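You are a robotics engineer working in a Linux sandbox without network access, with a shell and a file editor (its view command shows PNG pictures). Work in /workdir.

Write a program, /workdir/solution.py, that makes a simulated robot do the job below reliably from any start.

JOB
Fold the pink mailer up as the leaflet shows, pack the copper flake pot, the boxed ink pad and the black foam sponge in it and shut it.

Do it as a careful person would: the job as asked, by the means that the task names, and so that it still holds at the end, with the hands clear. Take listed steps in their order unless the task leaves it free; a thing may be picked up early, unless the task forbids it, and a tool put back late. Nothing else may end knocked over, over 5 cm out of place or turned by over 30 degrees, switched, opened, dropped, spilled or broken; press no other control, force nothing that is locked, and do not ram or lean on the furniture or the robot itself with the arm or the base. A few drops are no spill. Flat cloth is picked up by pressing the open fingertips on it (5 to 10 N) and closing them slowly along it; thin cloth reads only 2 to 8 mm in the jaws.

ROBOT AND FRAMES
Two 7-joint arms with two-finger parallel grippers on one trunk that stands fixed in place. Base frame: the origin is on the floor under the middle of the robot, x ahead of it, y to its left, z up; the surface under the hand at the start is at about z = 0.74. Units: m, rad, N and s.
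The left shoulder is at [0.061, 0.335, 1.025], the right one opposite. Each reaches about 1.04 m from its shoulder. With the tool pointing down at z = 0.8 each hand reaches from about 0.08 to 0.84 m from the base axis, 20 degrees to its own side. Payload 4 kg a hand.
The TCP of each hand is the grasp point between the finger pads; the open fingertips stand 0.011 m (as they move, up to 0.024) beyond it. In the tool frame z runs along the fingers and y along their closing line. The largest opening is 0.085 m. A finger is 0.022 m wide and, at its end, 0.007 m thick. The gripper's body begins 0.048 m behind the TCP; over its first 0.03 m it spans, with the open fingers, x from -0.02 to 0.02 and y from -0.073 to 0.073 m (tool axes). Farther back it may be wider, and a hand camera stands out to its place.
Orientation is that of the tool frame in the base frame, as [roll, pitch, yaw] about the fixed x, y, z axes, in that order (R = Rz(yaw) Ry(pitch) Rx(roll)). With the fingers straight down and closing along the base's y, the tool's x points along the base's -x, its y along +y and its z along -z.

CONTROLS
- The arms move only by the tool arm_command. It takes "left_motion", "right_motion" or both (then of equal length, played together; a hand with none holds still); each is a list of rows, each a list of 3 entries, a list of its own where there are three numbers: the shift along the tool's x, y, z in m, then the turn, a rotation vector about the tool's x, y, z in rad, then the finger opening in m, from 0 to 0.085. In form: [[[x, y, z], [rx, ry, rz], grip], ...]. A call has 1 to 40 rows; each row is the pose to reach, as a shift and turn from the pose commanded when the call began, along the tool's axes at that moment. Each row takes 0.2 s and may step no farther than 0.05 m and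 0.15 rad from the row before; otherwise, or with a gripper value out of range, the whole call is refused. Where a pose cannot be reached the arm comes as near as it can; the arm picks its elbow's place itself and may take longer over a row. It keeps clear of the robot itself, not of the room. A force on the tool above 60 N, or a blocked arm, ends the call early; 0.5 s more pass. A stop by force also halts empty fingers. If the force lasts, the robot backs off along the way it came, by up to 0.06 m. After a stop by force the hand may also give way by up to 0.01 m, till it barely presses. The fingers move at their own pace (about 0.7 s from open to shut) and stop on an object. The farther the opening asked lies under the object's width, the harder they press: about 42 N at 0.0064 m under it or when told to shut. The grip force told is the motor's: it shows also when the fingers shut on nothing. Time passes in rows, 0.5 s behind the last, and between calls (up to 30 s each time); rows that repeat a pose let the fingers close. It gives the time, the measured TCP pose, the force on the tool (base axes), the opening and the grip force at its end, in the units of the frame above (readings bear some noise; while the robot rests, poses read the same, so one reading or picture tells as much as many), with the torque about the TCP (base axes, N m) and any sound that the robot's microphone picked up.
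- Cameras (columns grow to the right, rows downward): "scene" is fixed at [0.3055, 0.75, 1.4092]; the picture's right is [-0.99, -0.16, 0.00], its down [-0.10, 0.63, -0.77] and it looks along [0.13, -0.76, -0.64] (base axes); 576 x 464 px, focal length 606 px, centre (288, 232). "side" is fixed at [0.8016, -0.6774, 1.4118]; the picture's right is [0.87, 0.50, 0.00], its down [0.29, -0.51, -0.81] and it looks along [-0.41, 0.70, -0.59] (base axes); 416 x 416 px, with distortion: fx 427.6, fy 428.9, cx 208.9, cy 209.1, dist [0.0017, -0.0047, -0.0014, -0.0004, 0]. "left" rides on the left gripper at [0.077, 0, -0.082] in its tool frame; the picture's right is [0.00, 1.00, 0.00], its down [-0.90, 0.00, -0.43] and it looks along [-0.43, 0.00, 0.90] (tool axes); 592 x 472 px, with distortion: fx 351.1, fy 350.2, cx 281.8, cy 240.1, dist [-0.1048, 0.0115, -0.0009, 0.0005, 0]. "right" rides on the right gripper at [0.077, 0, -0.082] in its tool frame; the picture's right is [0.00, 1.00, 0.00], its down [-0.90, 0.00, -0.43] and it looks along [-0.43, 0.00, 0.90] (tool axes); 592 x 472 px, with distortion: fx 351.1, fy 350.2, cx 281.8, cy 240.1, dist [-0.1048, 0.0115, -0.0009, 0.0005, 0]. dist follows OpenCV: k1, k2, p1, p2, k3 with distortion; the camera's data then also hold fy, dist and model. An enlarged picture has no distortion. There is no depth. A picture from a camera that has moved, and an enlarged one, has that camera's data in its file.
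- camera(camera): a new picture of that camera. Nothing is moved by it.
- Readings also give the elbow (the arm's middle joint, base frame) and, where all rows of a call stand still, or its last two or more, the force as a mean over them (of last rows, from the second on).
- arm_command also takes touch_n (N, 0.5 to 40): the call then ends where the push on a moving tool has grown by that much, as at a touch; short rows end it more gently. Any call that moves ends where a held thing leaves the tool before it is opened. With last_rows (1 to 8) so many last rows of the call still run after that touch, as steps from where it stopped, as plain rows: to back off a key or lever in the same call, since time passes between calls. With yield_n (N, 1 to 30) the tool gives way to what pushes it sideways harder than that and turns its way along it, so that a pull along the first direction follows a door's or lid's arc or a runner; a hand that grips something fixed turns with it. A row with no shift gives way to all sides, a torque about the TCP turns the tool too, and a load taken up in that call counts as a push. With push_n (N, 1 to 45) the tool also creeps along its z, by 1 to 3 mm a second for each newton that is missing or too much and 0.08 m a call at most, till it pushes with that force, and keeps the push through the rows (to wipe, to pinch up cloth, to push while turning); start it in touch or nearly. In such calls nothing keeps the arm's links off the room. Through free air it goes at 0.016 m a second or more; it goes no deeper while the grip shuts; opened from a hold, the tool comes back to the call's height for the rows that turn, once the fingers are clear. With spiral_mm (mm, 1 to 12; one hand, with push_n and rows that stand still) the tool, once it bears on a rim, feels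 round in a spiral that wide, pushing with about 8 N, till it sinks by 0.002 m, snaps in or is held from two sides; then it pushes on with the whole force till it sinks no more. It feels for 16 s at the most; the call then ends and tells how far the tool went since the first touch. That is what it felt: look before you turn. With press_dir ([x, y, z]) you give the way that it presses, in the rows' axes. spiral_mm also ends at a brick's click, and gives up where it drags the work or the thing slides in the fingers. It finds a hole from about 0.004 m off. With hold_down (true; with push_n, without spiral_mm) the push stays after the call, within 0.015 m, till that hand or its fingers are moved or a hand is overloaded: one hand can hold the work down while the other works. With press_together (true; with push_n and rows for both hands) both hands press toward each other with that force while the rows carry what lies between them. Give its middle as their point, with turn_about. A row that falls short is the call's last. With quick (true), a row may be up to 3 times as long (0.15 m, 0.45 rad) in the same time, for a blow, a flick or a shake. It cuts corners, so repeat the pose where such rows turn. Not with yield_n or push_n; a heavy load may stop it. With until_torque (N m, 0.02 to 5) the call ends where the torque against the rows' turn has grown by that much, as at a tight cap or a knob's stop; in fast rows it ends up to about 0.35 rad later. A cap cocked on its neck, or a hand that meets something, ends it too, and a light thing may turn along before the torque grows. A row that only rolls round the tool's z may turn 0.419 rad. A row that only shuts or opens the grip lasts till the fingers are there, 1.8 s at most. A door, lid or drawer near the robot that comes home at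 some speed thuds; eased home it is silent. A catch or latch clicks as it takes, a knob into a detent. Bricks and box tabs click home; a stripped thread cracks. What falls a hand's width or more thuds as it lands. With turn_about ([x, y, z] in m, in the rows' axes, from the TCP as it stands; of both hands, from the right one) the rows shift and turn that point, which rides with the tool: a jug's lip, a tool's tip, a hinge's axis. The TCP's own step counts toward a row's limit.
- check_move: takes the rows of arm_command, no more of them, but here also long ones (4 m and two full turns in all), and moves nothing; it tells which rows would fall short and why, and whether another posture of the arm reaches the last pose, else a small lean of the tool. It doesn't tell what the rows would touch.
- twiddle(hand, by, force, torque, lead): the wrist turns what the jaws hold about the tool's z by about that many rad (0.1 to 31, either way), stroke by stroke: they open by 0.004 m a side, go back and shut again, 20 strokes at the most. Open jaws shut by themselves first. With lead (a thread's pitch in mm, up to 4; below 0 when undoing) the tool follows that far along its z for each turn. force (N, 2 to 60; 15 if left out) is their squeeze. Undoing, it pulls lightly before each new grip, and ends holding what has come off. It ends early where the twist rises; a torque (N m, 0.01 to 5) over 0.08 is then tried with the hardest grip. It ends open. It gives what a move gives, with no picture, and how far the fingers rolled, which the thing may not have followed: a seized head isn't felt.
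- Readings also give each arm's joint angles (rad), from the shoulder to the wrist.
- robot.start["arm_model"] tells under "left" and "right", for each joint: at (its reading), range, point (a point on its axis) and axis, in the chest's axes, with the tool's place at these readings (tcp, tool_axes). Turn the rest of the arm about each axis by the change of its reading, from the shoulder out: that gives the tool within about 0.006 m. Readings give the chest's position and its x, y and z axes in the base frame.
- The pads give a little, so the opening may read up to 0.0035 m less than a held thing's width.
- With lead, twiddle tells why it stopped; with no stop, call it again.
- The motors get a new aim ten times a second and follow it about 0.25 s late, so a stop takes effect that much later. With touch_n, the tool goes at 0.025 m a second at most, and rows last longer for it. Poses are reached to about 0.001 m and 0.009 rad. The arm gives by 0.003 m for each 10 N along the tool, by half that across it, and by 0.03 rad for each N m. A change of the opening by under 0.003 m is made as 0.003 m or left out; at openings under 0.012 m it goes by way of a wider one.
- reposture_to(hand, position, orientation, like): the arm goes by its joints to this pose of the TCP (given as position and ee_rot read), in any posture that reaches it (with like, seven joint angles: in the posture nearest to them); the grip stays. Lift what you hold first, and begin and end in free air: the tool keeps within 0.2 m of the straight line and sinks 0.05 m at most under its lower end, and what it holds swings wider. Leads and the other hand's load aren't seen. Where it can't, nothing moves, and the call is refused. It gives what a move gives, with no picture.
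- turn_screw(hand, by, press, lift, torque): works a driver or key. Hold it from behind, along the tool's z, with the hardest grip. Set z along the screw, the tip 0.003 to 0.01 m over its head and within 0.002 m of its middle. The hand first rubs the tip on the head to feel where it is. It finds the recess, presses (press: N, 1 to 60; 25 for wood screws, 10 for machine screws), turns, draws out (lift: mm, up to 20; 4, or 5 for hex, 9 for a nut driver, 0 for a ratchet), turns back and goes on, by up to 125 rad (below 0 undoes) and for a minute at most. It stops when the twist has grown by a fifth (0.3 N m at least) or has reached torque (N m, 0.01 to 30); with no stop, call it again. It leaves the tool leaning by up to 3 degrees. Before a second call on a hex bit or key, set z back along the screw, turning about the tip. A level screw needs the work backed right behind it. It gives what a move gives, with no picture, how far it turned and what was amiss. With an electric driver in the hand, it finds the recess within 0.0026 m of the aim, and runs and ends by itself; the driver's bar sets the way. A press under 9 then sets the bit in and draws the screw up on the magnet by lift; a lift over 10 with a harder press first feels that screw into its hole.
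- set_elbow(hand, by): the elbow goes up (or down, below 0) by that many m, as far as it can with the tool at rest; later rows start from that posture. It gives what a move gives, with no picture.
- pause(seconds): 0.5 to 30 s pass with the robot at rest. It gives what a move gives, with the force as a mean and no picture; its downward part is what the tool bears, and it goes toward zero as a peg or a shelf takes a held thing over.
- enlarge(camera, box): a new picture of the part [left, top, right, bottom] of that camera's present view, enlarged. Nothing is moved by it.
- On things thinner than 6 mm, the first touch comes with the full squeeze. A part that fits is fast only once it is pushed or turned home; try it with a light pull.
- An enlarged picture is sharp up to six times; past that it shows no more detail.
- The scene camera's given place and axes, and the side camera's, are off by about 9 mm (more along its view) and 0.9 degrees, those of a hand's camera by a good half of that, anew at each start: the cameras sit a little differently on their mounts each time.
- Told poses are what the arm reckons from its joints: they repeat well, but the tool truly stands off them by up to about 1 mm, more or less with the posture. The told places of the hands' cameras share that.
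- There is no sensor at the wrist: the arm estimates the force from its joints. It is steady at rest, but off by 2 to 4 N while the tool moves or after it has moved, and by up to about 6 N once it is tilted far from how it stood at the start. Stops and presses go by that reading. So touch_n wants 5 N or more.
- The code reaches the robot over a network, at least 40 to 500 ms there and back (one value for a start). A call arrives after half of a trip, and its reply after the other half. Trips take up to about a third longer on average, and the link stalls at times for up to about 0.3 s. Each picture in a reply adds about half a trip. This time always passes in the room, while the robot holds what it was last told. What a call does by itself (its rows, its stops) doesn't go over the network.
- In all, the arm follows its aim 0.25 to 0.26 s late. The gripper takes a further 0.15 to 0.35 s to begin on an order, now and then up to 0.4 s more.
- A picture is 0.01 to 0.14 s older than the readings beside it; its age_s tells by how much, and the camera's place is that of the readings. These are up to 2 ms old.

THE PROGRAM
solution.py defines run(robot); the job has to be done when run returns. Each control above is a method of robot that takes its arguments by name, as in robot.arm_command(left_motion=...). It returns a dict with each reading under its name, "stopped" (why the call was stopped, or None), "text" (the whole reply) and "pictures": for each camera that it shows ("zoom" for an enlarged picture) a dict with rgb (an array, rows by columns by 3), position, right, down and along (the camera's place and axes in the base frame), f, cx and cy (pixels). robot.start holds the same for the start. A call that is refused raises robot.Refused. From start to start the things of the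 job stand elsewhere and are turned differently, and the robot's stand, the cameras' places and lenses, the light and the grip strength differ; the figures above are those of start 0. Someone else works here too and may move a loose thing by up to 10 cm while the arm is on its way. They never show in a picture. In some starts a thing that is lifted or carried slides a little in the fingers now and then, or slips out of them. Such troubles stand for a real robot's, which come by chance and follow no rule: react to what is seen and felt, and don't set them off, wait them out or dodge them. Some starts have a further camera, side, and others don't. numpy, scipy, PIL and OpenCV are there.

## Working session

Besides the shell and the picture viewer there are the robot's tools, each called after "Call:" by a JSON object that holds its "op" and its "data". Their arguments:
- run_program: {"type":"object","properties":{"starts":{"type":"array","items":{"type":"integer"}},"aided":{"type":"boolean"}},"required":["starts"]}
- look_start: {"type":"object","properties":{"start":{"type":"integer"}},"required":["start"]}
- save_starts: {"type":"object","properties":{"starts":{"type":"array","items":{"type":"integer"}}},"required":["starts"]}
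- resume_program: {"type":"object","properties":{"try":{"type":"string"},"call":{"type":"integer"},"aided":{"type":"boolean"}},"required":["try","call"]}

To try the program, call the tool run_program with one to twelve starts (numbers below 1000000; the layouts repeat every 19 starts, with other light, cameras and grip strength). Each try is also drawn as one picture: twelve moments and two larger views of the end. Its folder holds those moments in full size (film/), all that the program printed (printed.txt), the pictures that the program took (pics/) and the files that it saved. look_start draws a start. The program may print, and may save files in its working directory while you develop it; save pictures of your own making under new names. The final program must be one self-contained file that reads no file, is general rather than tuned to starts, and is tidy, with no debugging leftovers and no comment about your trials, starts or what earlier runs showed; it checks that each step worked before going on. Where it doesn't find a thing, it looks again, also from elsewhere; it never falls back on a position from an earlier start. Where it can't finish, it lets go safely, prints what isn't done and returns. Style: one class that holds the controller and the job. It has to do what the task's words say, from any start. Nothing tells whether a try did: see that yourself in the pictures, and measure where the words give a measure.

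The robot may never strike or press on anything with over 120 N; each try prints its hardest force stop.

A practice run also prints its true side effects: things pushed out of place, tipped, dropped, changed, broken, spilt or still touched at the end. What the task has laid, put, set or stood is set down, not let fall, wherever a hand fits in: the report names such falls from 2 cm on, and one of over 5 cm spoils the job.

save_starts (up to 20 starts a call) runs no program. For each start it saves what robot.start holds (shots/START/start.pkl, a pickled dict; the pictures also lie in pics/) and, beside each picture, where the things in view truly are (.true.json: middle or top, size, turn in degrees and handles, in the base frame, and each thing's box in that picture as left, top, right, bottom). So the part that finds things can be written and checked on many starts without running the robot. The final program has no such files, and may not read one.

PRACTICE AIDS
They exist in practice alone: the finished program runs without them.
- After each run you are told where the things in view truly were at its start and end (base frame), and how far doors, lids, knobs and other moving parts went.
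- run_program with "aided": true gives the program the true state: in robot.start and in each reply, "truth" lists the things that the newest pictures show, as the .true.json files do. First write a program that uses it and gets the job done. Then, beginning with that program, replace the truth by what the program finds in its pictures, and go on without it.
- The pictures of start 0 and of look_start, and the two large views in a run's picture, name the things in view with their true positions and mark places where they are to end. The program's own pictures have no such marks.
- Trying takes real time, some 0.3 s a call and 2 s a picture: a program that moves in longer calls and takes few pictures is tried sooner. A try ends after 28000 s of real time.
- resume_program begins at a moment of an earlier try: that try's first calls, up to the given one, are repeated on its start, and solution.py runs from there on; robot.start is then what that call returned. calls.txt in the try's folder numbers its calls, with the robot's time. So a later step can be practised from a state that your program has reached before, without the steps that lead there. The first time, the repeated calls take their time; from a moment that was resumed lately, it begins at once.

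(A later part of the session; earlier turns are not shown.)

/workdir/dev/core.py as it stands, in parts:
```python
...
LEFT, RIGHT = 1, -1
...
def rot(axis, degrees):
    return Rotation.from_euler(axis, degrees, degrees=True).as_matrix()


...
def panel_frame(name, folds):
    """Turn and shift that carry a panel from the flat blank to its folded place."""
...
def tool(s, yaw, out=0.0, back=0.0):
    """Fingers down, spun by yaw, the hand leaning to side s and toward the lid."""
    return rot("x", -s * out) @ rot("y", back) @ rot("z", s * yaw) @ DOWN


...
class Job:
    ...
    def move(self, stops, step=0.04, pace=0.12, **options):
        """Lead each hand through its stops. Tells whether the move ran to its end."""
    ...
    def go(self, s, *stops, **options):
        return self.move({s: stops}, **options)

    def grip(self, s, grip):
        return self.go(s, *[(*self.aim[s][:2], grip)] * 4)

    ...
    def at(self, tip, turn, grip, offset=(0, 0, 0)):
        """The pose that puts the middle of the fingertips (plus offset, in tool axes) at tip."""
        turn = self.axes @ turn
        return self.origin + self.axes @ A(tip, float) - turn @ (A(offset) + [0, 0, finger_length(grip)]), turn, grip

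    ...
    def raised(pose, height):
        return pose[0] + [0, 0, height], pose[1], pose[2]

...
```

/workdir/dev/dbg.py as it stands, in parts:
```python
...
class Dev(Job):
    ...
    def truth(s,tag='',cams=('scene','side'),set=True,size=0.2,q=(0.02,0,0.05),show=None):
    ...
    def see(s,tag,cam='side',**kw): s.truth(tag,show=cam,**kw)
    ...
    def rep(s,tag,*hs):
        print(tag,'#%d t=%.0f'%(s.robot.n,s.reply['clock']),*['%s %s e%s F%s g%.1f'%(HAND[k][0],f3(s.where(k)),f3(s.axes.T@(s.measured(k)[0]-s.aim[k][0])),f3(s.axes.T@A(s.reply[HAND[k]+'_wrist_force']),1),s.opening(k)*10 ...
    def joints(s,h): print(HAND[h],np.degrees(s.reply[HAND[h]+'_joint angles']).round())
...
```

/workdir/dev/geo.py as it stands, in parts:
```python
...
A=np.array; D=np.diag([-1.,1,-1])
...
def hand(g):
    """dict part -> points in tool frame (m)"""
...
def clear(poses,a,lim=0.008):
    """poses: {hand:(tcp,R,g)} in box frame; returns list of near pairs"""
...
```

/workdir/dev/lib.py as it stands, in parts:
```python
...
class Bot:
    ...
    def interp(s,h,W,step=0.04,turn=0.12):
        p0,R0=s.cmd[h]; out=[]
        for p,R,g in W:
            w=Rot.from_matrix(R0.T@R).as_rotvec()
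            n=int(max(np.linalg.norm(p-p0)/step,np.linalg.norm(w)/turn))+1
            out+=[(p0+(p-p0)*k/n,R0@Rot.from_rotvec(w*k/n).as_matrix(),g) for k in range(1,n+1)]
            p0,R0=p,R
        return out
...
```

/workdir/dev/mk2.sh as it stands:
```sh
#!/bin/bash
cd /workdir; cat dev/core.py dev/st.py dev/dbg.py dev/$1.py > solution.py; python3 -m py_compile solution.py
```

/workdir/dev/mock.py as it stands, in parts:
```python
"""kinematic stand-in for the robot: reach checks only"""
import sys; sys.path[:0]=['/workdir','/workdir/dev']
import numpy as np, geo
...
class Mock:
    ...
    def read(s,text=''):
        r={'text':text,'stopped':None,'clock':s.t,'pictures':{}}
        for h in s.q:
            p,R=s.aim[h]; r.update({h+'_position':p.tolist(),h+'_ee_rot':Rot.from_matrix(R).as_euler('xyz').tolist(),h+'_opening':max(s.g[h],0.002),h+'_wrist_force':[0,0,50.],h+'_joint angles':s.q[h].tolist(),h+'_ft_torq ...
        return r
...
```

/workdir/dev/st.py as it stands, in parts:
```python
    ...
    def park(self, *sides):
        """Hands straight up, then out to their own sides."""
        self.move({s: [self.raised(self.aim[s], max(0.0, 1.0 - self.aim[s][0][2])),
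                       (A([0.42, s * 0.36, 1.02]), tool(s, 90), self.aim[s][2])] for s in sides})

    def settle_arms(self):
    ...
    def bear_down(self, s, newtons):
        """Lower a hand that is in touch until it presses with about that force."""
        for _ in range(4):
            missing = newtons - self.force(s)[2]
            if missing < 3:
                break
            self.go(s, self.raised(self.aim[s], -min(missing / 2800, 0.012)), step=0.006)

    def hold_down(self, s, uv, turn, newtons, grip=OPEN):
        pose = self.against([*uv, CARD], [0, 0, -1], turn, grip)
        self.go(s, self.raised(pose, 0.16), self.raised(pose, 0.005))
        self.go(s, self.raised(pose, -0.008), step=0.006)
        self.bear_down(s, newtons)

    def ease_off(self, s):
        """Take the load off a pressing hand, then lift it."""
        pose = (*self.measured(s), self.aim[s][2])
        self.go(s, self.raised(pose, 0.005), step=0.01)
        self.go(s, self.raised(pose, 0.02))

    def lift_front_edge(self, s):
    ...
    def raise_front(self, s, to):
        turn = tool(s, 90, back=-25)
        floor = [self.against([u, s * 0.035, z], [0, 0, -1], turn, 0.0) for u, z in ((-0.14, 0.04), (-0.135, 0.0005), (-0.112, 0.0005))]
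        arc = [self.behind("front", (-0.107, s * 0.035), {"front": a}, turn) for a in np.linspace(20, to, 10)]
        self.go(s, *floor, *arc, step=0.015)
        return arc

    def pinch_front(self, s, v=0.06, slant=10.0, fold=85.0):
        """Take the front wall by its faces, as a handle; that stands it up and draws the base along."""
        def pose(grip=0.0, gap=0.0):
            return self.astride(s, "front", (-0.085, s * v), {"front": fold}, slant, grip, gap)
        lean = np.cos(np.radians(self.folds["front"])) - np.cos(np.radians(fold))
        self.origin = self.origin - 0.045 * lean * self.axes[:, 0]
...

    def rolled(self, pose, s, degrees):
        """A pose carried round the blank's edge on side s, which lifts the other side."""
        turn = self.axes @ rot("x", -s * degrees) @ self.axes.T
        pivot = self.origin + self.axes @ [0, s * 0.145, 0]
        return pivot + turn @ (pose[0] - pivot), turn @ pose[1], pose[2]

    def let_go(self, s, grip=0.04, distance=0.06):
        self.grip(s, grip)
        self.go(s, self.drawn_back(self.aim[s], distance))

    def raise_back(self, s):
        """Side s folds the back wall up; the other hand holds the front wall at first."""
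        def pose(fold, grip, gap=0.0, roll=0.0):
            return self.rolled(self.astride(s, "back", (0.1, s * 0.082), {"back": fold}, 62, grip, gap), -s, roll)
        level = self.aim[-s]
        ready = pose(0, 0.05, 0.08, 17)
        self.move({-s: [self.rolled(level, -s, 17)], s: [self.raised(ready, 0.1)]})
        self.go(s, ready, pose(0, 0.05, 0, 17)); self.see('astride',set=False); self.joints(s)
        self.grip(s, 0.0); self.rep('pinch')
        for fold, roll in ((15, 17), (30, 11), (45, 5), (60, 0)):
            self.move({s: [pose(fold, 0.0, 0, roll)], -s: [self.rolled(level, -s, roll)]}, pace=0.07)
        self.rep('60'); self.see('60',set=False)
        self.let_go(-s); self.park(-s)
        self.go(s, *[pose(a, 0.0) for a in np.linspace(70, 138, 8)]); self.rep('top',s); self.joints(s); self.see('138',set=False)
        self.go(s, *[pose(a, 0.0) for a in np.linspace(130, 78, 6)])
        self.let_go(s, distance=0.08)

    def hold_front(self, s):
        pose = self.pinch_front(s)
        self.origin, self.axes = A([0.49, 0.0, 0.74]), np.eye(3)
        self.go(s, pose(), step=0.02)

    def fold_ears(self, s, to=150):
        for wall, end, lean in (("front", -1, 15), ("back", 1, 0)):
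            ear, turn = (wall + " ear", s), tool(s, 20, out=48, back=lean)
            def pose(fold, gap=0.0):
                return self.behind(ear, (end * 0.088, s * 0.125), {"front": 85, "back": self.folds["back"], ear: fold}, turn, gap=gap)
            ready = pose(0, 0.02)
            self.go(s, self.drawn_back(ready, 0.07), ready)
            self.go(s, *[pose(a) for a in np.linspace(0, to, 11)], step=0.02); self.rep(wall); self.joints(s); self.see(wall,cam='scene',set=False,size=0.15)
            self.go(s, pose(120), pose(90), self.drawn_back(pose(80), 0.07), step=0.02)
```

View /workdir/runs/030_start8/sheet0.jpg

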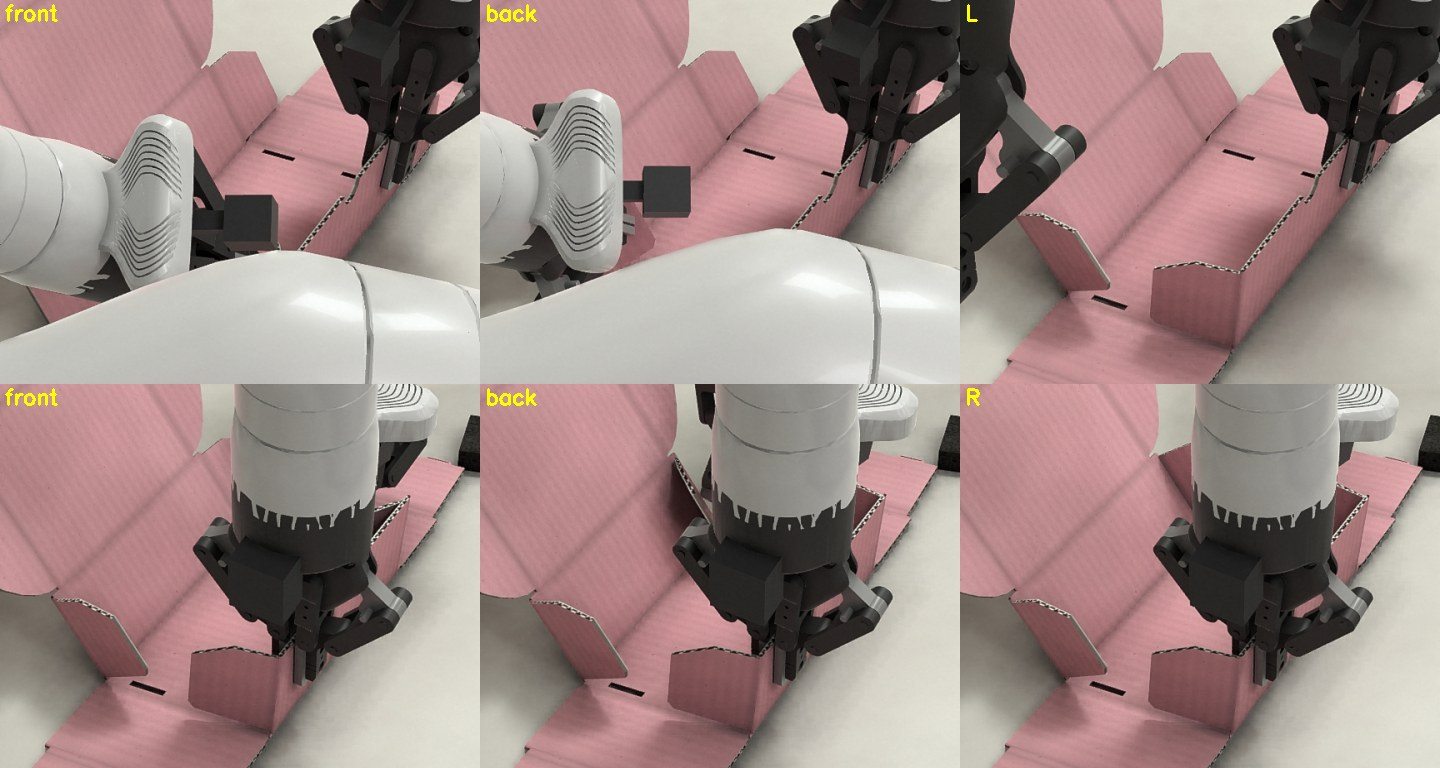

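```bash
cd /workdir; python3 - <<'EOF'
s=open('dev/st.py').read()
s=s.replace('''        def pose(grip=0.0, gap=0.0):
            return self.astride(s, "front", (-0.085, s * v), {"front": fold}, slant, grip, gap)
''','''        def pose(grip=0.0, gap=0.0):
            return *self.astride(s, "front", (-0.085, s * v), {"front": fold}, slant, 0.0, gap)[:2], grip
''')
s+='''
    def roll_side(self, s):
        def spot(outer, curl):
            frame, shift = panel_frame(("inner", s), {("outer", s): outer, ("top", s): curl / 2, ("inner", s): curl / 2})
            return frame @ [-0.005, s * 0.2, -0.003] + shift

        def finger(point, lean, grip=0.0, yaw=0):
            return self.at(point, tool(s, yaw, out=lean), grip, (0, -s * (grip / 2 + 0.003), 0))

        def astride(curl):
            point, lean = spot(90, curl), np.interp(curl, [50, 90, 135, 180], [58, 36, 14, 0])
            return finger(point, lean, (0.098 - s * point[1]) / np.cos(np.radians(lean)) - 0.006)

        level = self.aim[-s]
        ready = finger([-0.005, s * 0.245, 0.014], 48, yaw=10)
        self.move({-s: [self.rolled(level, -s, 6)], s: [self.raised(ready, 0.08), ready]})
        self.go(s, finger([-0.005, s * 0.2, 0.014], 48, yaw=10), step=0.02); self.rep('under'); self.see('under',set=False)
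        self.move({-s: [level], s: [finger(spot(20, 10), 48, yaw=10)]}, step=0.015)
        self.go(s, finger(spot(35, 17), 50), finger(spot(50, 25), 52), step=0.015); self.see('50',set=False)
        self.go(s, *[finger(spot(50 + 38 * k, 25 + 25 * k), 52 + 6 * k, 0.012 + 0.045 * k) for k in np.linspace(0, 1, 10)]); self.rep('88'); self.see('88',set=False); self.joints(s)
        self.go(s, *[astride(curl) for curl in range(55, 121, 5)]); self.rep('120'); self.see('120',set=False)
        self.go(s, *[astride(curl) for curl in range(125, 166, 5)]); self.rep('165'); self.see('165',set=False)
        self.go(s, *[astride(curl) for curl in range(170, 181, 5)]); self.grip(s, 0.0); self.rep('180'); self.see('180',set=False); self.joints(s)
        self.let_go(s, 0.03, 0.08); self.see('free',set=False)
'''
open('dev/st.py','w').write(s)
EOF
cat > dev/x1.py <<'EOF'
def exp(b):
    b.origin=A([0.49,0,0.74]); b.aim[LEFT]=(*b.aim[LEFT][:2],0.0); b.aim[RIGHT]=(*b.aim[RIGHT][:2],0.0)
    b.go(LEFT,b.raised(b.aim[LEFT],-0.003))
    b.roll_side(RIGHT)
EOF
dev/mk2.sh x1; cat > tmp/m1.py <<'EOF'
import sys; sys.path[:0]=['/workdir/dev']; from mock import *
from geo import clear
j,m,sol=job(0.49); j.settle_arms()
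j.hold_front(1); m.verbose=False; j.fold_ears(-1); m.verbose=True; n=len(m.log); j.roll_side(-1)
hp=j.aim[1]; hp=(hp[0]-j.origin,*hp[1:])
for k,h,p,R,g in [l for l in m.log[n:] if l[1]=='right'][12::5]: print(k,round(g*1000),clear({'left':hp,'right':(p-j.origin,R,g)},{'F':85,'B':85,'Ro':90,'Rt':90,'Ri':90,'Rfe':90,'Rbe':90,'Lfe':80},0.008).replace('l:fing+-F 0 l:fing--F -0 l:link-F 3','')[-120:])
EOF
python3 tmp/m1.py
```

```text
1 settle_arms l [-41  12 -44  96   8  76 175] near:J7 0 |J6|min 76 SHORT 0.004
reposture left [-4.  8.  1. 97. -0. 75. 95.] 0.0
2 settle_arms r [-60  25 -80  96  25  80 158] near:J7 17 |J6|min 77
reposture right [-4.  8.  1. 97. -0. 75. 95.] 0.0
3 pinch_front l [ 25  35  -9 115  -1  20  59] near:J4 30 |J6|min 20
4 pinch_front l [ 25  35  -9 115  -1  20  59] near:J4 30 |J6|min 20
5 hold_front l [ 25  36 -10 114  -1  21  59] near:J4 31 |J6|min 21
12 roll_side l [ 14  36 -19 117  -4  17  66] near:J4 28 |J6|min 17 r [-62  96 -85 103  56  58 142] near:J2 30 |J6|min 53
13 roll_side r [-57  95 -84 106  59  52 135] near:J2 30 |J6|min 52
14 roll_side l [ 25  36  -9 114  -1  21  60] near:J4 31 |J6|min 21 r [-56  93 -86 107  57  52 133] near:J2 32 |J6|min 52
15 roll_side r [-53  93 -93 108  57  53 136] near:J2 32 |J6|min 53
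16 roll_side r [-47  98 -89 109  62  43 134] near:J2 28 |J6|min 43
17 roll_side r [-23  69 -77 104  66  53 106] near:J2 31 |J6|min 42
18 roll_side r [-10  65 -70  98  65  64 102] near:J4 42 |J6|min 54
19 roll_side r [ -6  64 -68  95  64  68 101] near:J4 48 |J6|min 65
20 roll_side r [ -6  64 -67  95  64  67 101] near:J6 49 |J6|min 67
21 let_go r [ -6  63 -67  95  63  67 102] near:J4 50 |J6|min 67
22 let_go r [ -7  57 -72  91  56  75 106] near:J6 42 |J6|min 71
15 0 l:fing+-F -1 l:fing--F -1 l:link-F 2 l:link-Lfe 6 | hands 187
16 17 l:fing+-F -1 l:fing--F -1 l:link-F 2 l:link-Lfe 6 | hands 148
16 42 l:fing+-F -1 l:fing--F -1 l:link-F 2 l:link-Lfe 6 | hands 104
17 55 l:fing+-F -1 l:fing--F -1 l:link-F 2 l:link-Lfe 6 r:fing--Rfe 5 r:fing--Rbe 5 r:fing--Ro 1 r:fing--Ri 7 | hands 81
17 52 l:fing+-F -1 l:fing--F -1 l:link-F 2 l:link-Lfe 6 r:fing--Rfe 4 r:fing--Rbe 5 r:fing--Ro 1 r:fing--Ri 7 | hands 67
17 45 l:fing+-F -1 l:fing--F -1 l:link-F 2 l:link-Lfe 6 r:fing--Rfe 4 r:fing--Rbe 4 r:fing--Ro 0 r:fing--Ri 7 | hands 58
18 35 l:fing+-F -1 l:fing--F -1 l:link-F 2 l:link-Lfe 6 r:fing--Rfe 4 r:fing--Rbe 4 r:fing--Ro 0 r:fing--Ri 7 | hands 45
18 22 -F -1 l:fing--F -1 l:link-F 2 l:link-Lfe 6 r:fing--Rfe 4 r:fing--Rbe 4 r:fing--Ro 0 r:fing--Rt 5 r:fing--Ri 6 | hands 45
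20 0  -1 r:fing--Rfe -1 r:fing--Rbe 0 r:fing--Ro -1 r:fing--Rt -1 r:fing--Ri 2 r:link-Ro 2 r:link-Rt 3 r:link-Ri 2 | hands 36
21 30 l:fing+-F -1 l:fing--F -1 l:link-F 2 l:link-Lfe 6 | hands 36
```

Call:
{"op": "resume_program", "data": {"try": "030_start8", "call": 55, "aided": true}}

```text
start 8: the program ran to its end; ended at 147 s after 27 calls; force stops 0; side effects: none; picture: runs/031_start8/film.png
truly, at the start (base frame, m): pink mailer middle [0.376, 0.015, 0.741], turned -89.0 degrees; copper flake pot middle [0.301, 0.36, 0.756], turned 168.0 degrees; pink mailer inside top [0.38, 0.015, 0.743], turned -89.0 degrees; boxed ink pad middle [0.312, -0.302, 0.751], turned -135.0 degrees; black foam sponge middle [0.442, -0.252, 0.749]; pink mailer right inner wall middle [0.381, -0.179, 0.741], turned to 0.0 degrees (shut 90.0, open 0.0); pink mailer right back ear middle [0.466, -0.098, 0.741], turned to 0.0 degrees (shut 90.0, open 0.0); pink mailer right wall top middle [0.38, -0.145, 0.741], turned to 0.0 degrees (shut 90.0, open 0.0); pink mailer right lid wing middle [0.554, -0.086, 0.741], turned to 0.0 degrees (shut 90.0, open 0.0); pink mailer right outer wall middle [0.379, -0.11, 0.741], turned to -0.0 degrees (shut 90.0, open 0.0); pink mailer left back ear middle [0.46, 0.132, 0.741], turned to 0.0 degrees (shut 90.0, open 0.0); pink mailer left wall top middle [0.372, 0.175, 0.741], turned to 0.0 degrees (shut 90.0, open 0.0); pink mailer left outer wall middle [0.373, 0.14, 0.741], turned to -0.0 degrees (shut 90.0, open 0.0); pink mailer left inner wall middle [0.371, 0.209, 0.741], turned to 0.0 degrees (shut 90.0, open 0.0); pink mailer right front ear middle [0.292, -0.102, 0.741], turned to -0.0 degrees (shut 90.0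, open 0.0); pink mailer left lid wing middle [0.548, 0.125, 0.741], turned to 0.0 degrees (shut 90.0, open 0.0)
truly, at the end (base frame, m): pink mailer middle [0.345, -0.007, 0.745], turned -57.0 degrees; copper flake pot middle [0.301, 0.36, 0.756], turned 168.0 degrees; pink mailer inside top [0.348, -0.005, 0.746], turned -57.0 degrees; boxed ink pad middle [0.312, -0.302, 0.751], turned -135.0 degrees; black foam sponge middle [0.457, -0.2, 0.753]; pink mailer right lid wing middle [0.457, -0.056, 0.865], turned to -0.4 degrees (shut 90.0, open 0.0); pink mailer right back ear middle [0.461, -0.068, 0.777], turned to -13.4 degrees (shut 90.0, open 0.0); pink mailer right wall top middle [0.431, -0.142, 0.752], turned to 2.0 degrees (shut 90.0, open 0.0); pink mailer right outer wall middle [0.412, -0.112, 0.75], turned to 2.3 degrees (shut 90.0, open 0.0); pink mailer right inner wall middle [0.449, -0.17, 0.757], turned to 1.8 degrees (shut 90.0, open 0.0); pink mailer lid middle [0.4, 0.032, 0.862], turned to -0.7 degrees (shut 90.0, open 0.0); pink mailer tuck flap middle [0.405, 0.039, 0.944], turned to -0.0 degrees (shut 90.0, open 0.0); pink mailer right front ear middle [0.351, -0.139, 0.777], turned to -0.8 degrees (shut 90.0, open 0.0); pink mailer back wall middle [0.394, 0.025, 0.776], turned to 85.0 degrees (shut 90.0, open 0.0); pink mailer front wall middle [0.289, -0.042, 0.775], turned to 73.6 degrees (shut 90.0, open 0.0); pink mailer left lid wing middle [0.343, 0.12, 0.859], turned to 0.5 degrees (shut 90.0, open 0.0)
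truly, parts that move: pink mailer right inner wall turns from 90 (shut) to 0 (open) degrees: 0 at the start, 0 to 7.9 on the way, 1.8 at the end; pink mailer right back ear turns from 90 (shut) to 0 (open) degrees: 0 at the start, -30.8 to 1.1 on the way, -13.4 at the end; pink mailer right wall top turns from 90 (shut) to 0 (open) degrees: 0 at the start, 0 to 9 on the way, 2 at the end; pink mailer right lid wing turns from 90 (shut) to 0 (open) degrees: 0 at the start, -1.2 to 4.6 on the way, -0.4 at the end; pink mailer right outer wall turns from 90 (shut) to 0 (open) degrees: -0 at the start, -0 to 2.4 on the way, 2.3 at the end; pink mailer left back ear turns from 90 (shut) to 0 (open) degrees: 0 at the start, -14.7 to 1.2 on the way, -14.7 at the end; pink mailer left wall top turns from 90 (shut) to 0 (open) degrees: 0 at the start, 0 to 9 on the way, 1.2 at the end; pink mailer left outer wall turns from 90 (shut) to 0 (open) degrees: -0 at the start, -0 to 2.5 on the way, 0.7 at the end
under #3 t=116 l [-70.9 384.8 228.5] e[0.2 -0.1 -0.5] F[0.3 -1.4 0.4] g0.0 r [2.5 -207.1 29.3] e[7.6 -5.5 17.0] F[0.0 -13.4 43.3] g2.9
  #6 under B=150 F=74 Rbe=-29 Rfe=-1 Ri=6 Ro=2 Rt=7 ([0.43, -0.129, 0.741], 28.0, 0)
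  #10 50 B=124 F=74 Rbe=-31 Rfe=-1 ([0.427, -0.075, 0.773], 34.0, 33)
88 #11 t=126 l [-71.1 360.7 252.2] e[0.0 1.1 -0.6] F[2.3 0.0 0.6] g0.0 r [-3.6 -84.6 70.3] e[1.5 1.1 -1.6] F[-0.9 -0.9 1.4] g57.6
  #13 88 B=113 F=74 Rbe=-17 Rfe=-1 Ri=2 Ro=2 Rt=3 Rw=4 lid=2 ([0.397, -0.031, 0.745], 33.0, 2)
right [-45.  85. -74. 108.  37.  29. 155.]
120 #14 t=131 l [-71.0 360.7 252.1] e[0.1 1.1 -0.7] F[2.0 0.0 -0.5] g0.0 r [-2.1 -75.4 44.7] e[2.9 0.5 -0.5] F[0.1 1.0 1.3] g43.2
  #16 120 B=99 F=74 Rbe=-14 Rfe=-1 Ri=2 Ro=2 Rt=2 Rw=2 lid=2 ([0.372, -0.01, 0.744], 31.0, 2)
165 #17 t=135 l [-71.0 360.7 252.2] e[0.1 1.1 -0.6] F[2.0 0.2 -0.8] g0.0 r [-3.1 -85.3 30.4] e[1.8 0.3 -0.2] F[-2.3 0.3 0.7] g19.2
  #19 165 B=96 F=74 Lbe=-15 Rbe=-9 Rfe=-1 Ri=4 Ro=2 Rt=5 ([0.361, -0.003, 0.743], 31.0, 1)
180 #21 t=140 l [-71.1 360.7 252.2] e[0.0 1.1 -0.6] F[2.0 0.2 -0.7] g0.0 r [-2.1 -88.8 29.7] e[2.8 1.4 1.4] F[-0.3 1.3 3.8] g4.3
  #23 180 B=94 F=74 Rbe=-13 Rfe=-1 Ri=4 Ro=2 Rt=5 Rw=-1 lid=-1 ([0.346, -0.008, 0.744], 33.0, 3)
right [  5.  50. -41.  96.  41.  50. 117.]
  #27 free B=85 F=74 Rbe=-13 Rfe=-1 Ri=2 Ro=2 Rt=2 ([0.345, -0.007, 0.745], 33.0, 2)
```

```bash
cd /workdir; tail -2 runs/030_start8/calls.txt
```

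```text
113 213.3 s enlarge
114 213.9 s camera
```

Call:
{"op": "resume_program", "data": {"try": "030_start8", "call": 114, "aided": true}}

```text
start 8: the program ran to its end; ended at 248 s after 27 calls; force stops 0; side effects: order box front is still touched; picture: runs/032_start8/film.png
truly, at the start (base frame, m): pink mailer middle [0.376, 0.015, 0.741], turned -89.0 degrees; copper flake pot middle [0.301, 0.36, 0.756], turned 168.0 degrees; pink mailer inside top [0.38, 0.015, 0.743], turned -89.0 degrees; boxed ink pad middle [0.312, -0.302, 0.751], turned -135.0 degrees; black foam sponge middle [0.442, -0.252, 0.749]; pink mailer right inner wall middle [0.381, -0.179, 0.741], turned to 0.0 degrees (shut 90.0, open 0.0); pink mailer right back ear middle [0.466, -0.098, 0.741], turned to 0.0 degrees (shut 90.0, open 0.0); pink mailer right wall top middle [0.38, -0.145, 0.741], turned to 0.0 degrees (shut 90.0, open 0.0); pink mailer right lid wing middle [0.554, -0.086, 0.741], turned to 0.0 degrees (shut 90.0, open 0.0); pink mailer right outer wall middle [0.379, -0.11, 0.741], turned to -0.0 degrees (shut 90.0, open 0.0); pink mailer left back ear middle [0.46, 0.132, 0.741], turned to 0.0 degrees (shut 90.0, open 0.0); pink mailer left wall top middle [0.372, 0.175, 0.741], turned to 0.0 degrees (shut 90.0, open 0.0); pink mailer left outer wall middle [0.373, 0.14, 0.741], turned to -0.0 degrees (shut 90.0, open 0.0); pink mailer left inner wall middle [0.371, 0.209, 0.741], turned to 0.0 degrees (shut 90.0, open 0.0); pink mailer right front ear middle [0.292, -0.102, 0.741], turned to -0.0 degrees (shut 90.0, open 0.0); pink mailer left lid wing middle [0.548, 0.125, 0.741], turned to 0.0 degrees (shut 90.0, open 0.0)
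truly, at the end (base frame, m): pink mailer middle [0.49, 0.001, 0.742], turned -90.0 degrees; copper flake pot middle [0.301, 0.36, 0.756], turned 168.0 degrees; pink mailer inside top [0.494, 0.001, 0.743], turned -90.0 degrees; boxed ink pad middle [0.312, -0.302, 0.751], turned -135.0 degrees; black foam sponge middle [0.439, -0.256, 0.749]; pink mailer left front ear middle [0.455, 0.095, 0.774], turned to 81.9 degrees (shut 90.0, open 0.0); pink mailer right inner wall middle [0.489, -0.111, 0.817], turned to 65.0 degrees (shut 90.0, open 0.0); pink mailer front wall middle [0.43, 0.002, 0.773], turned to 84.9 degrees (shut 90.0, open 0.0); pink mailer right wall top middle [0.489, -0.133, 0.793], turned to 23.3 degrees (shut 90.0, open 0.0); pink mailer left outer wall middle [0.49, 0.126, 0.742], turned to 0.7 degrees (shut 90.0, open 0.0); pink mailer right front ear middle [0.455, -0.092, 0.774], turned to 82.4 degrees (shut 90.0, open 0.0); pink mailer right back ear middle [0.539, -0.095, 0.78], turned to 76.0 degrees (shut 90.0, open 0.0); pink mailer right outer wall middle [0.489, -0.112, 0.766], turned to 50.4 degrees (shut 90.0, open 0.0); pink mailer left back ear middle [0.54, 0.098, 0.78], turned to 75.0 degrees (shut 90.0, open 0.0); pink mailer right lid wing middle [0.604, -0.104, 0.845], turned to 0.0 degrees (shut 90.0, open 0.0); pink mailer left wall top middle [0.49, 0.161, 0.743], turned to 0.8 degrees (shut 90.0, open 0.0)
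truly, parts that move: pink mailer right inner wall turns from 90 (shut) to 0 (open) degrees: 0 at the start, 0 to 111.5 on the way, 65 at the end; pink mailer right back ear turns from 90 (shut) to 0 (open) degrees: 0 at the start, 0 to 142.3 on the way, 76 at the end; pink mailer right wall top turns from 90 (shut) to 0 (open) degrees: 0 at the start, 0 to 27.5 on the way, 23.3 at the end; pink mailer right lid wing turns from 90 (shut) to 0 (open) degrees: 0 at the start, 0 to 0 on the way, 0 at the end; pink mailer right outer wall turns from 90 (shut) to 0 (open) degrees: -0 at the start, -0 to 90.5 on the way, 50.4 at the end; pink mailer left back ear turns from 90 (shut) to 0 (open) degrees: 0 at the start, -1.2 to 141.4 on the way, 75 at the end; pink mailer left wall top turns from 90 (shut) to 0 (open) degrees: 0 at the start, 0 to 1 on the way, 0.8 at the end; pink mailer left outer wall turns from 90 (shut) to 0 (open) degrees: -0 at the start, -0 to 5.9 on the way, 0.7 at the end
under #3 t=220 l [-59.8 66.4 34.1] e[-0.4 2.6 -1.9] F[0.8 2.7 0.3] g2.9 r [-4.6 -204.1 11.6] e[0.8 -2.2 -0.3] F[0.3 -3.8 1.1] g0.0
  #6 under B=56 F=83 Lbe=75 Lfe=82 Li=1 Lo=5 Lt=1 Rbe=76 Rfe=79 Ri=1 Ro=3 Rt=1 ([0.489, 0.006, 0.753], 0.0, 6)
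  #10 50 F=85 Lbe=75 Lfe=82 Lt=1 Rbe=76 Rfe=83 Ri=7 Ro=52 Rt=8 ([0.49, 0.002, 0.742], 0.0, 0)
88 #11 t=229 l [-59.7 61.2 26.8] e[-0.4 1.0 -0.6] F[0.6 -0.4 3.3] g2.9 r [-4.8 -86.8 73.0] e[0.2 -1.2 0.9] F[-0.9 -2.2 2.7] g57.6
  #13 88 F=85 Lbe=75 Lfe=82 Lt=1 Rbe=92 Rfe=90 Ri=13 Ro=90 Rt=20 ([0.49, 0.003, 0.742], 0.0, 0)
right [-46.  85. -75. 109.  37.  30. 155.]
120 #14 t=234 l [-59.7 60.6 26.7] e[-0.4 0.6 -0.7] F[1.6 -0.1 1.9] g2.9 r [-3.8 -75.2 49.9] e[1.0 0.5 4.6] F[-1.1 0.3 8.2] g42.5
  #16 120 B=57 F=85 Lbe=75 Lfe=82 Lt=1 Rbe=92 Rfe=90 Ri=86 Ro=90 Rt=27 ([0.49, 0.002, 0.741], 0.0, 0)
165 #17 t=238 l [-59.7 60.7 26.7] e[-0.5 0.6 -0.7] F[1.6 -0.3 1.4] g2.9 r [-3.7 -76.9 47.5] e[1.0 7.7 16.8] F[-4.0 4.0 26.3] g31.9
  #19 165 B=59 F=85 Lbe=75 Lfe=82 Lt=1 Rbe=89 Rfe=89 Ri=108 Ro=89 Rt=22 ([0.49, 0.002, 0.741], 0.0, 0)
180 #21 t=242 l [-59.1 59.4 27.3] e[0.1 -0.8 -0.1] F[3.1 -2.7 -0.5] g3.1 r [-3.1 -79.0 45.7] e[1.6 10.7 17.4] F[-5.8 8.6 27.1] g29.3
  #23 180 B=61 F=85 Lbe=75 Lfe=82 Lt=1 Rbe=90 Rfe=90 Ri=112 Ro=90 Rt=25 ([0.491, 0.001, 0.742], 0.0, 0)
right [  4.  48. -43.  95.  40.  51. 118.]
  #27 free F=85 Lbe=75 Lfe=82 Lt=1 Rbe=76 Rfe=82 Ri=65 Ro=50 Rt=23 ([0.49, 0.001, 0.742], 0.0, 0)
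```

View /workdir/runs/032_start8/sheet0.jpg

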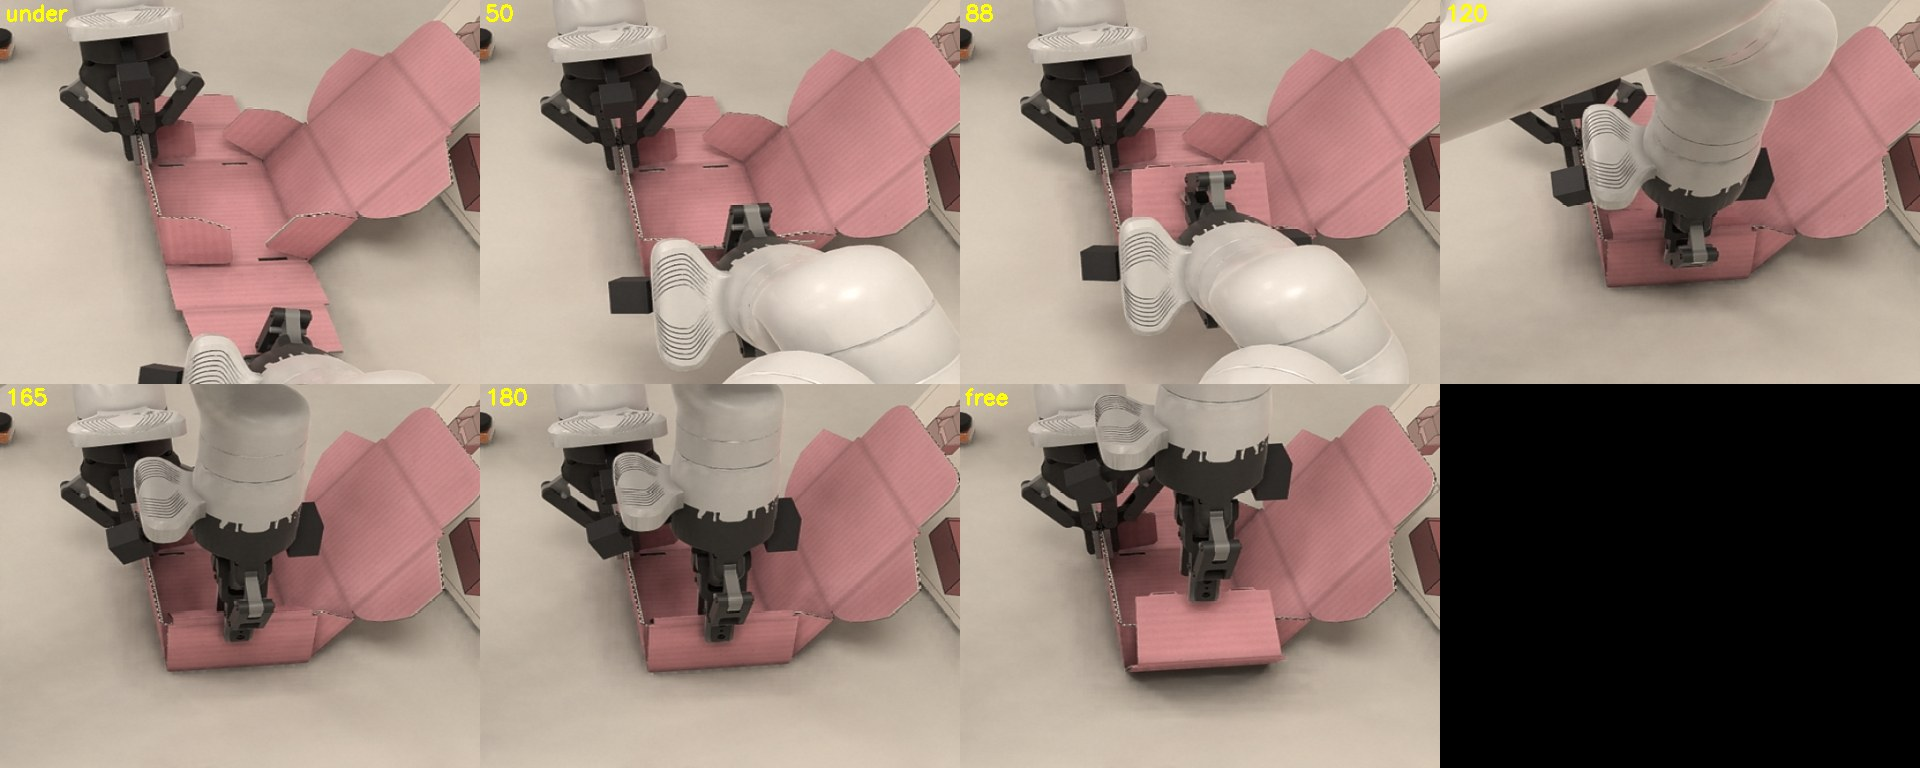

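```bash
cd /workdir
python3 - <<'EOF'
s=open('dev/st.py').read()
s=s.replace('''    def rolled(self, pose, s, degrees):''','''    def rolled(self, pose, s, degrees, edge=0.145):''').replace("[0, s * 0.145, 0]","[0, s * edge, 0]")
a=s.index("        self.go(s, ready, pose(0, 0.05, 0, 17))"); b=s.index('    def hold_front')
s=s[:a]+'''        self.go(s, ready, pose(0, 0.05, 0, 17))
        self.grip(s, 0.0); self.rep('pinch')
        for fold, roll in ((15, 17), (30, 11), (45, 5), (60, 0)):
            self.move({s: [pose(fold, 0.0, 0, roll)], -s: [self.rolled(level, -s, roll)]}, pace=0.07)
        self.let_go(-s); self.park(-s)
        self.go(s, pose(75, 0.0), pose(90, 0.0))
        self.origin, self.axes = A([0.49, 0.0, 0.74]), np.eye(3)
        self.go(s, *[pose(a, 0.0) for a in np.linspace(90, 138, 6)], step=0.02); self.rep('top',s); self.joints(s); self.truth('138',set=False)
        self.go(s, *[pose(a, 0.0) for a in np.linspace(130, 75, 6)])
        self.let_go(s, distance=0.08)

'''+s[b:]
s=s.replace('''        def pose(fold, grip, gap=0.0, roll=0.0):
            return self.rolled(self.astride(s, "back", (0.1, s * 0.082), {"back": fold}, 62, grip, gap), -s, roll)''','''        def pose(fold, grip, gap=0.0, roll=0.0):
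            return self.rolled((*self.astride(s, "back", (0.1, s * 0.082), {"back": fold}, 62, 0.0, gap)[:2], grip), -s, roll)''')
s=s.replace('''    def roll_side(self, s):''','''    def hold_back_ear(self, s):
        """Pinch the back ear and, by it, stand the back wall upright."""
        def pose(fold, grip=0.0, gap=0.0):
            frame, shift = panel_frame("back", {"back": fold})
            turn = frame @ rot("y", 90) @ tool(s, 0, back=-12)
            return *self.at(frame @ [0.078, s * 0.09, 0.04] + shift - gap * turn[:, 2], turn, 0.0)[:2], grip
        start = self.folds["back"]
        self.go(s, pose(start, 0.045, 0.1), pose(start, 0.045))
        self.grip(s, 0.0); self.rep('ear'); self.see('ear',set=False)
        self.go(s, *[pose(a) for a in np.linspace(start, 91, 6)], step=0.01)
        self.bear_down(s, 20); self.rep('up'); self.joints(s); self.see('up',set=False)

    def roll_side(self, s):''')
s=s.replace("self.rolled(level, -s, 6)]","self.rolled(level, -s, 6, 0.095)]")
s=s.replace('''        self.let_go(s, 0.03, 0.08); self.see('free',set=False)\n''','')
s=s.replace("; self.see('50',set=False)","")
open('dev/st.py','w').write(s)
EOF
cat > dev/x1.py <<'EOF'
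def exp(b):
    b.folds={'front':85,'back':65}; b.truth('start'); s=RIGHT; b.settle_arms()
    b.hold_down(-s,(0.024,s*0.02),tool(-s,180,back=22),42); b.lift_front_edge(s); b.truth('lifted')
    arc=b.raise_front(s,158); b.rep('F'); b.see('F',set=False); b.go(s,*arc[-2:3:-1],step=0.015); b.go(s,b.raised(b.aim[s],0.1)); b.ease_off(-s); b.park(LEFT,RIGHT); b.see('Fup',cam='scene')
    b.pinch_front(-s,-0.0+0.04,0,88); b.raise_back(s); b.park(s); b.settle_arms(); b.truth('walls')
    b.hold_front(LEFT); b.fold_ears(RIGHT); b.park(RIGHT); b.let_go(LEFT); b.park(LEFT); b.truth('R ears')
    b.hold_front(RIGHT); b.fold_ears(LEFT); b.see('ears',set=False)
    b.hold_back_ear(LEFT); b.let_go(RIGHT); b.park(RIGHT); b.truth('held',set=False)
    b.roll_side(RIGHT)
EOF
sed -i "s/; self.rep(wall); self.joints(s); self.see(wall,cam='scene',set=False,size=0.15)//" dev/st.py
dev/mk2.sh x1; cat > tmp/m1.py <<'EOF'
import sys; sys.path[:0]=['/workdir/dev']; from mock import *
from geo import clear
j,m,sol=job(0.385,verbose=False); j.settle_arms(); m.verbose=True
j.pinch_front(1,0.04,0,88); j.raise_back(-1); m.verbose=False; j.park(-1); j.settle_arms(); j.hold_front(-1); j.fold_ears(1); m.verbose=True; j.folds['back']=58
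n=len(m.log); j.hold_back_ear(1)
loc=lambda p:(p[0]-j.origin,*p[1:]); hp=loc(j.aim[-1]); L=[l for l in m.log[n:] if l[1]=='left']
for i,B in((len(L)-13,58),(len(L)-1,90)): print(clear({'left':loc(L[i][2:]),'right':hp},{'F':85,'B':B,'Lbe':90,'Lfe':82},0.012))
j.let_go(-1); j.park(-1); m.verbose=False; j.roll_side(-1); print(clear({'left':loc(j.aim[1]),'right':loc(j.aim[-1])},{'F':85,'B':90,'Lbe':90,'Lfe':82,'Rfe':90,'Rbe':90},0.012))
EOF
python3 tmp/m1.py
```

```text
1 settle_arms l [-41  12 -44  96   8  76 175] near:J7 0 |J6|min 76 SHORT 0.004
3 pinch_front l [ 41  34 -12 118  17  29  25] near:J4 27 |J6|min 29
4 pinch_front l [ 41  34 -12 118  17  29  25] near:J4 27 |J6|min 29
5 raise_back l [ 13  29 -30 130  10  12  42] near:J4 15 |J6|min 12 r [-15  64 -13  67 -45 101  38] near:J6 16 |J6|min 76
6 raise_back r [-12  74 -19  75 -42  84  45] near:J6 18 |J6|min 84
7 raise_back r [-13  74 -20  74 -41  83  45] near:J6 33 |J6|min 83
8 raise_back l [ 13  29 -30 130  10  12  41] near:J4 15 |J6|min 12 r [-13  69 -24  79 -36  77  54] near:J6 35 |J6|min 77
9 raise_back l [ 25  29 -21 126  12  17  35] near:J4 16 |J6|min 15 r [-17  69 -28  83 -34  70  70] near:J6 42 |J6|min 70
10 raise_back l [ 35  31 -15 122  14  23  29] near:J4 21 |J6|min 20 r [-23  70 -33  90 -32  61  87] near:J6 49 |J6|min 61
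11 raise_back l [ 42  34 -11 118  16  29  25] near:J4 25 |J6|min 26 r [-30  72 -38  98 -31  50 105] near:J4 47 |J6|min 50
12 let_go l [ 42  34 -11 118  16  29  25] near:J4 27 |J6|min 29
13 let_go l [ 39  26 -15 115  13  39  28] near:J4 28 |J6|min 34
14 park l [ -3   9   2 101   0  69  95] near:J4 33 |J6|min 46
15 raise_back r [-43  76 -54 118 -25  19 129] near:J4 27 |J6|min 19
16 raise_back r [-52  98 -63 120  21  -5 140] near:J4 25 |J6|min 0
17 raise_back r [-33  82 -57  83  -4  47  91] near:J4 26 |J6|min 1
18 let_go r [-33  82 -57  83  -5  47  92] near:J2 44 |J6|min 47
19 let_go r [-39  78 -57  80  -5  58  92] near:J2 46 |J6|min 52
32 hold_back_ear l [  0  73 -66  61  47  90 127] near:J6 12 |J6|min 53
33 hold_back_ear l [  0  73 -65  61  46  90 128] near:J6 27 |J6|min 90
34 hold_back_ear l [ -1  55 -55 105  73  52  88] near:J6 27 |J6|min 52
r:fing+-F -1 r:fing--F -1 r:link-F 2 r:link-Rfe 6 | hands 98
l:fing+-Lfe 8 l:fing+-Lbe -1 l:fing--Lfe 10 l:fing--Lbe -1 l:link-Lfe 5 l:link-Lbe 6 l:body-lid 10 l:body-Lw 10 r:fing+-F -1 r:fing--F -1 r:link-F 2 r:link-Rfe 6 | hands 32
35 let_go r [ 25  36 -10 114  -1  21  59] near:J4 31 |J6|min 21
36 let_go r [ 23  28 -11 113  -1  30  60] near:J4 31 |J6|min 25
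37 park r [ -5   9   0 101   0  69  95] near:J4 35 |J6|min 37
l:fing+-Lfe 8 l:fing+-Lbe -1 l:fing--Lfe 10 l:fing--Lbe -1 l:link-Lfe 5 l:link-Lbe 6 l:body-lid 10 l:body-Lw 10 r:fing+-Rfe -1 r:fing+-Rbe -1 r:fing--Rfe -1 r:fing--Rbe -1 r:link-Rfe 10 r:body-lid 7 r:body-tuck 7 r:body-Rw 7 | hands 55
```

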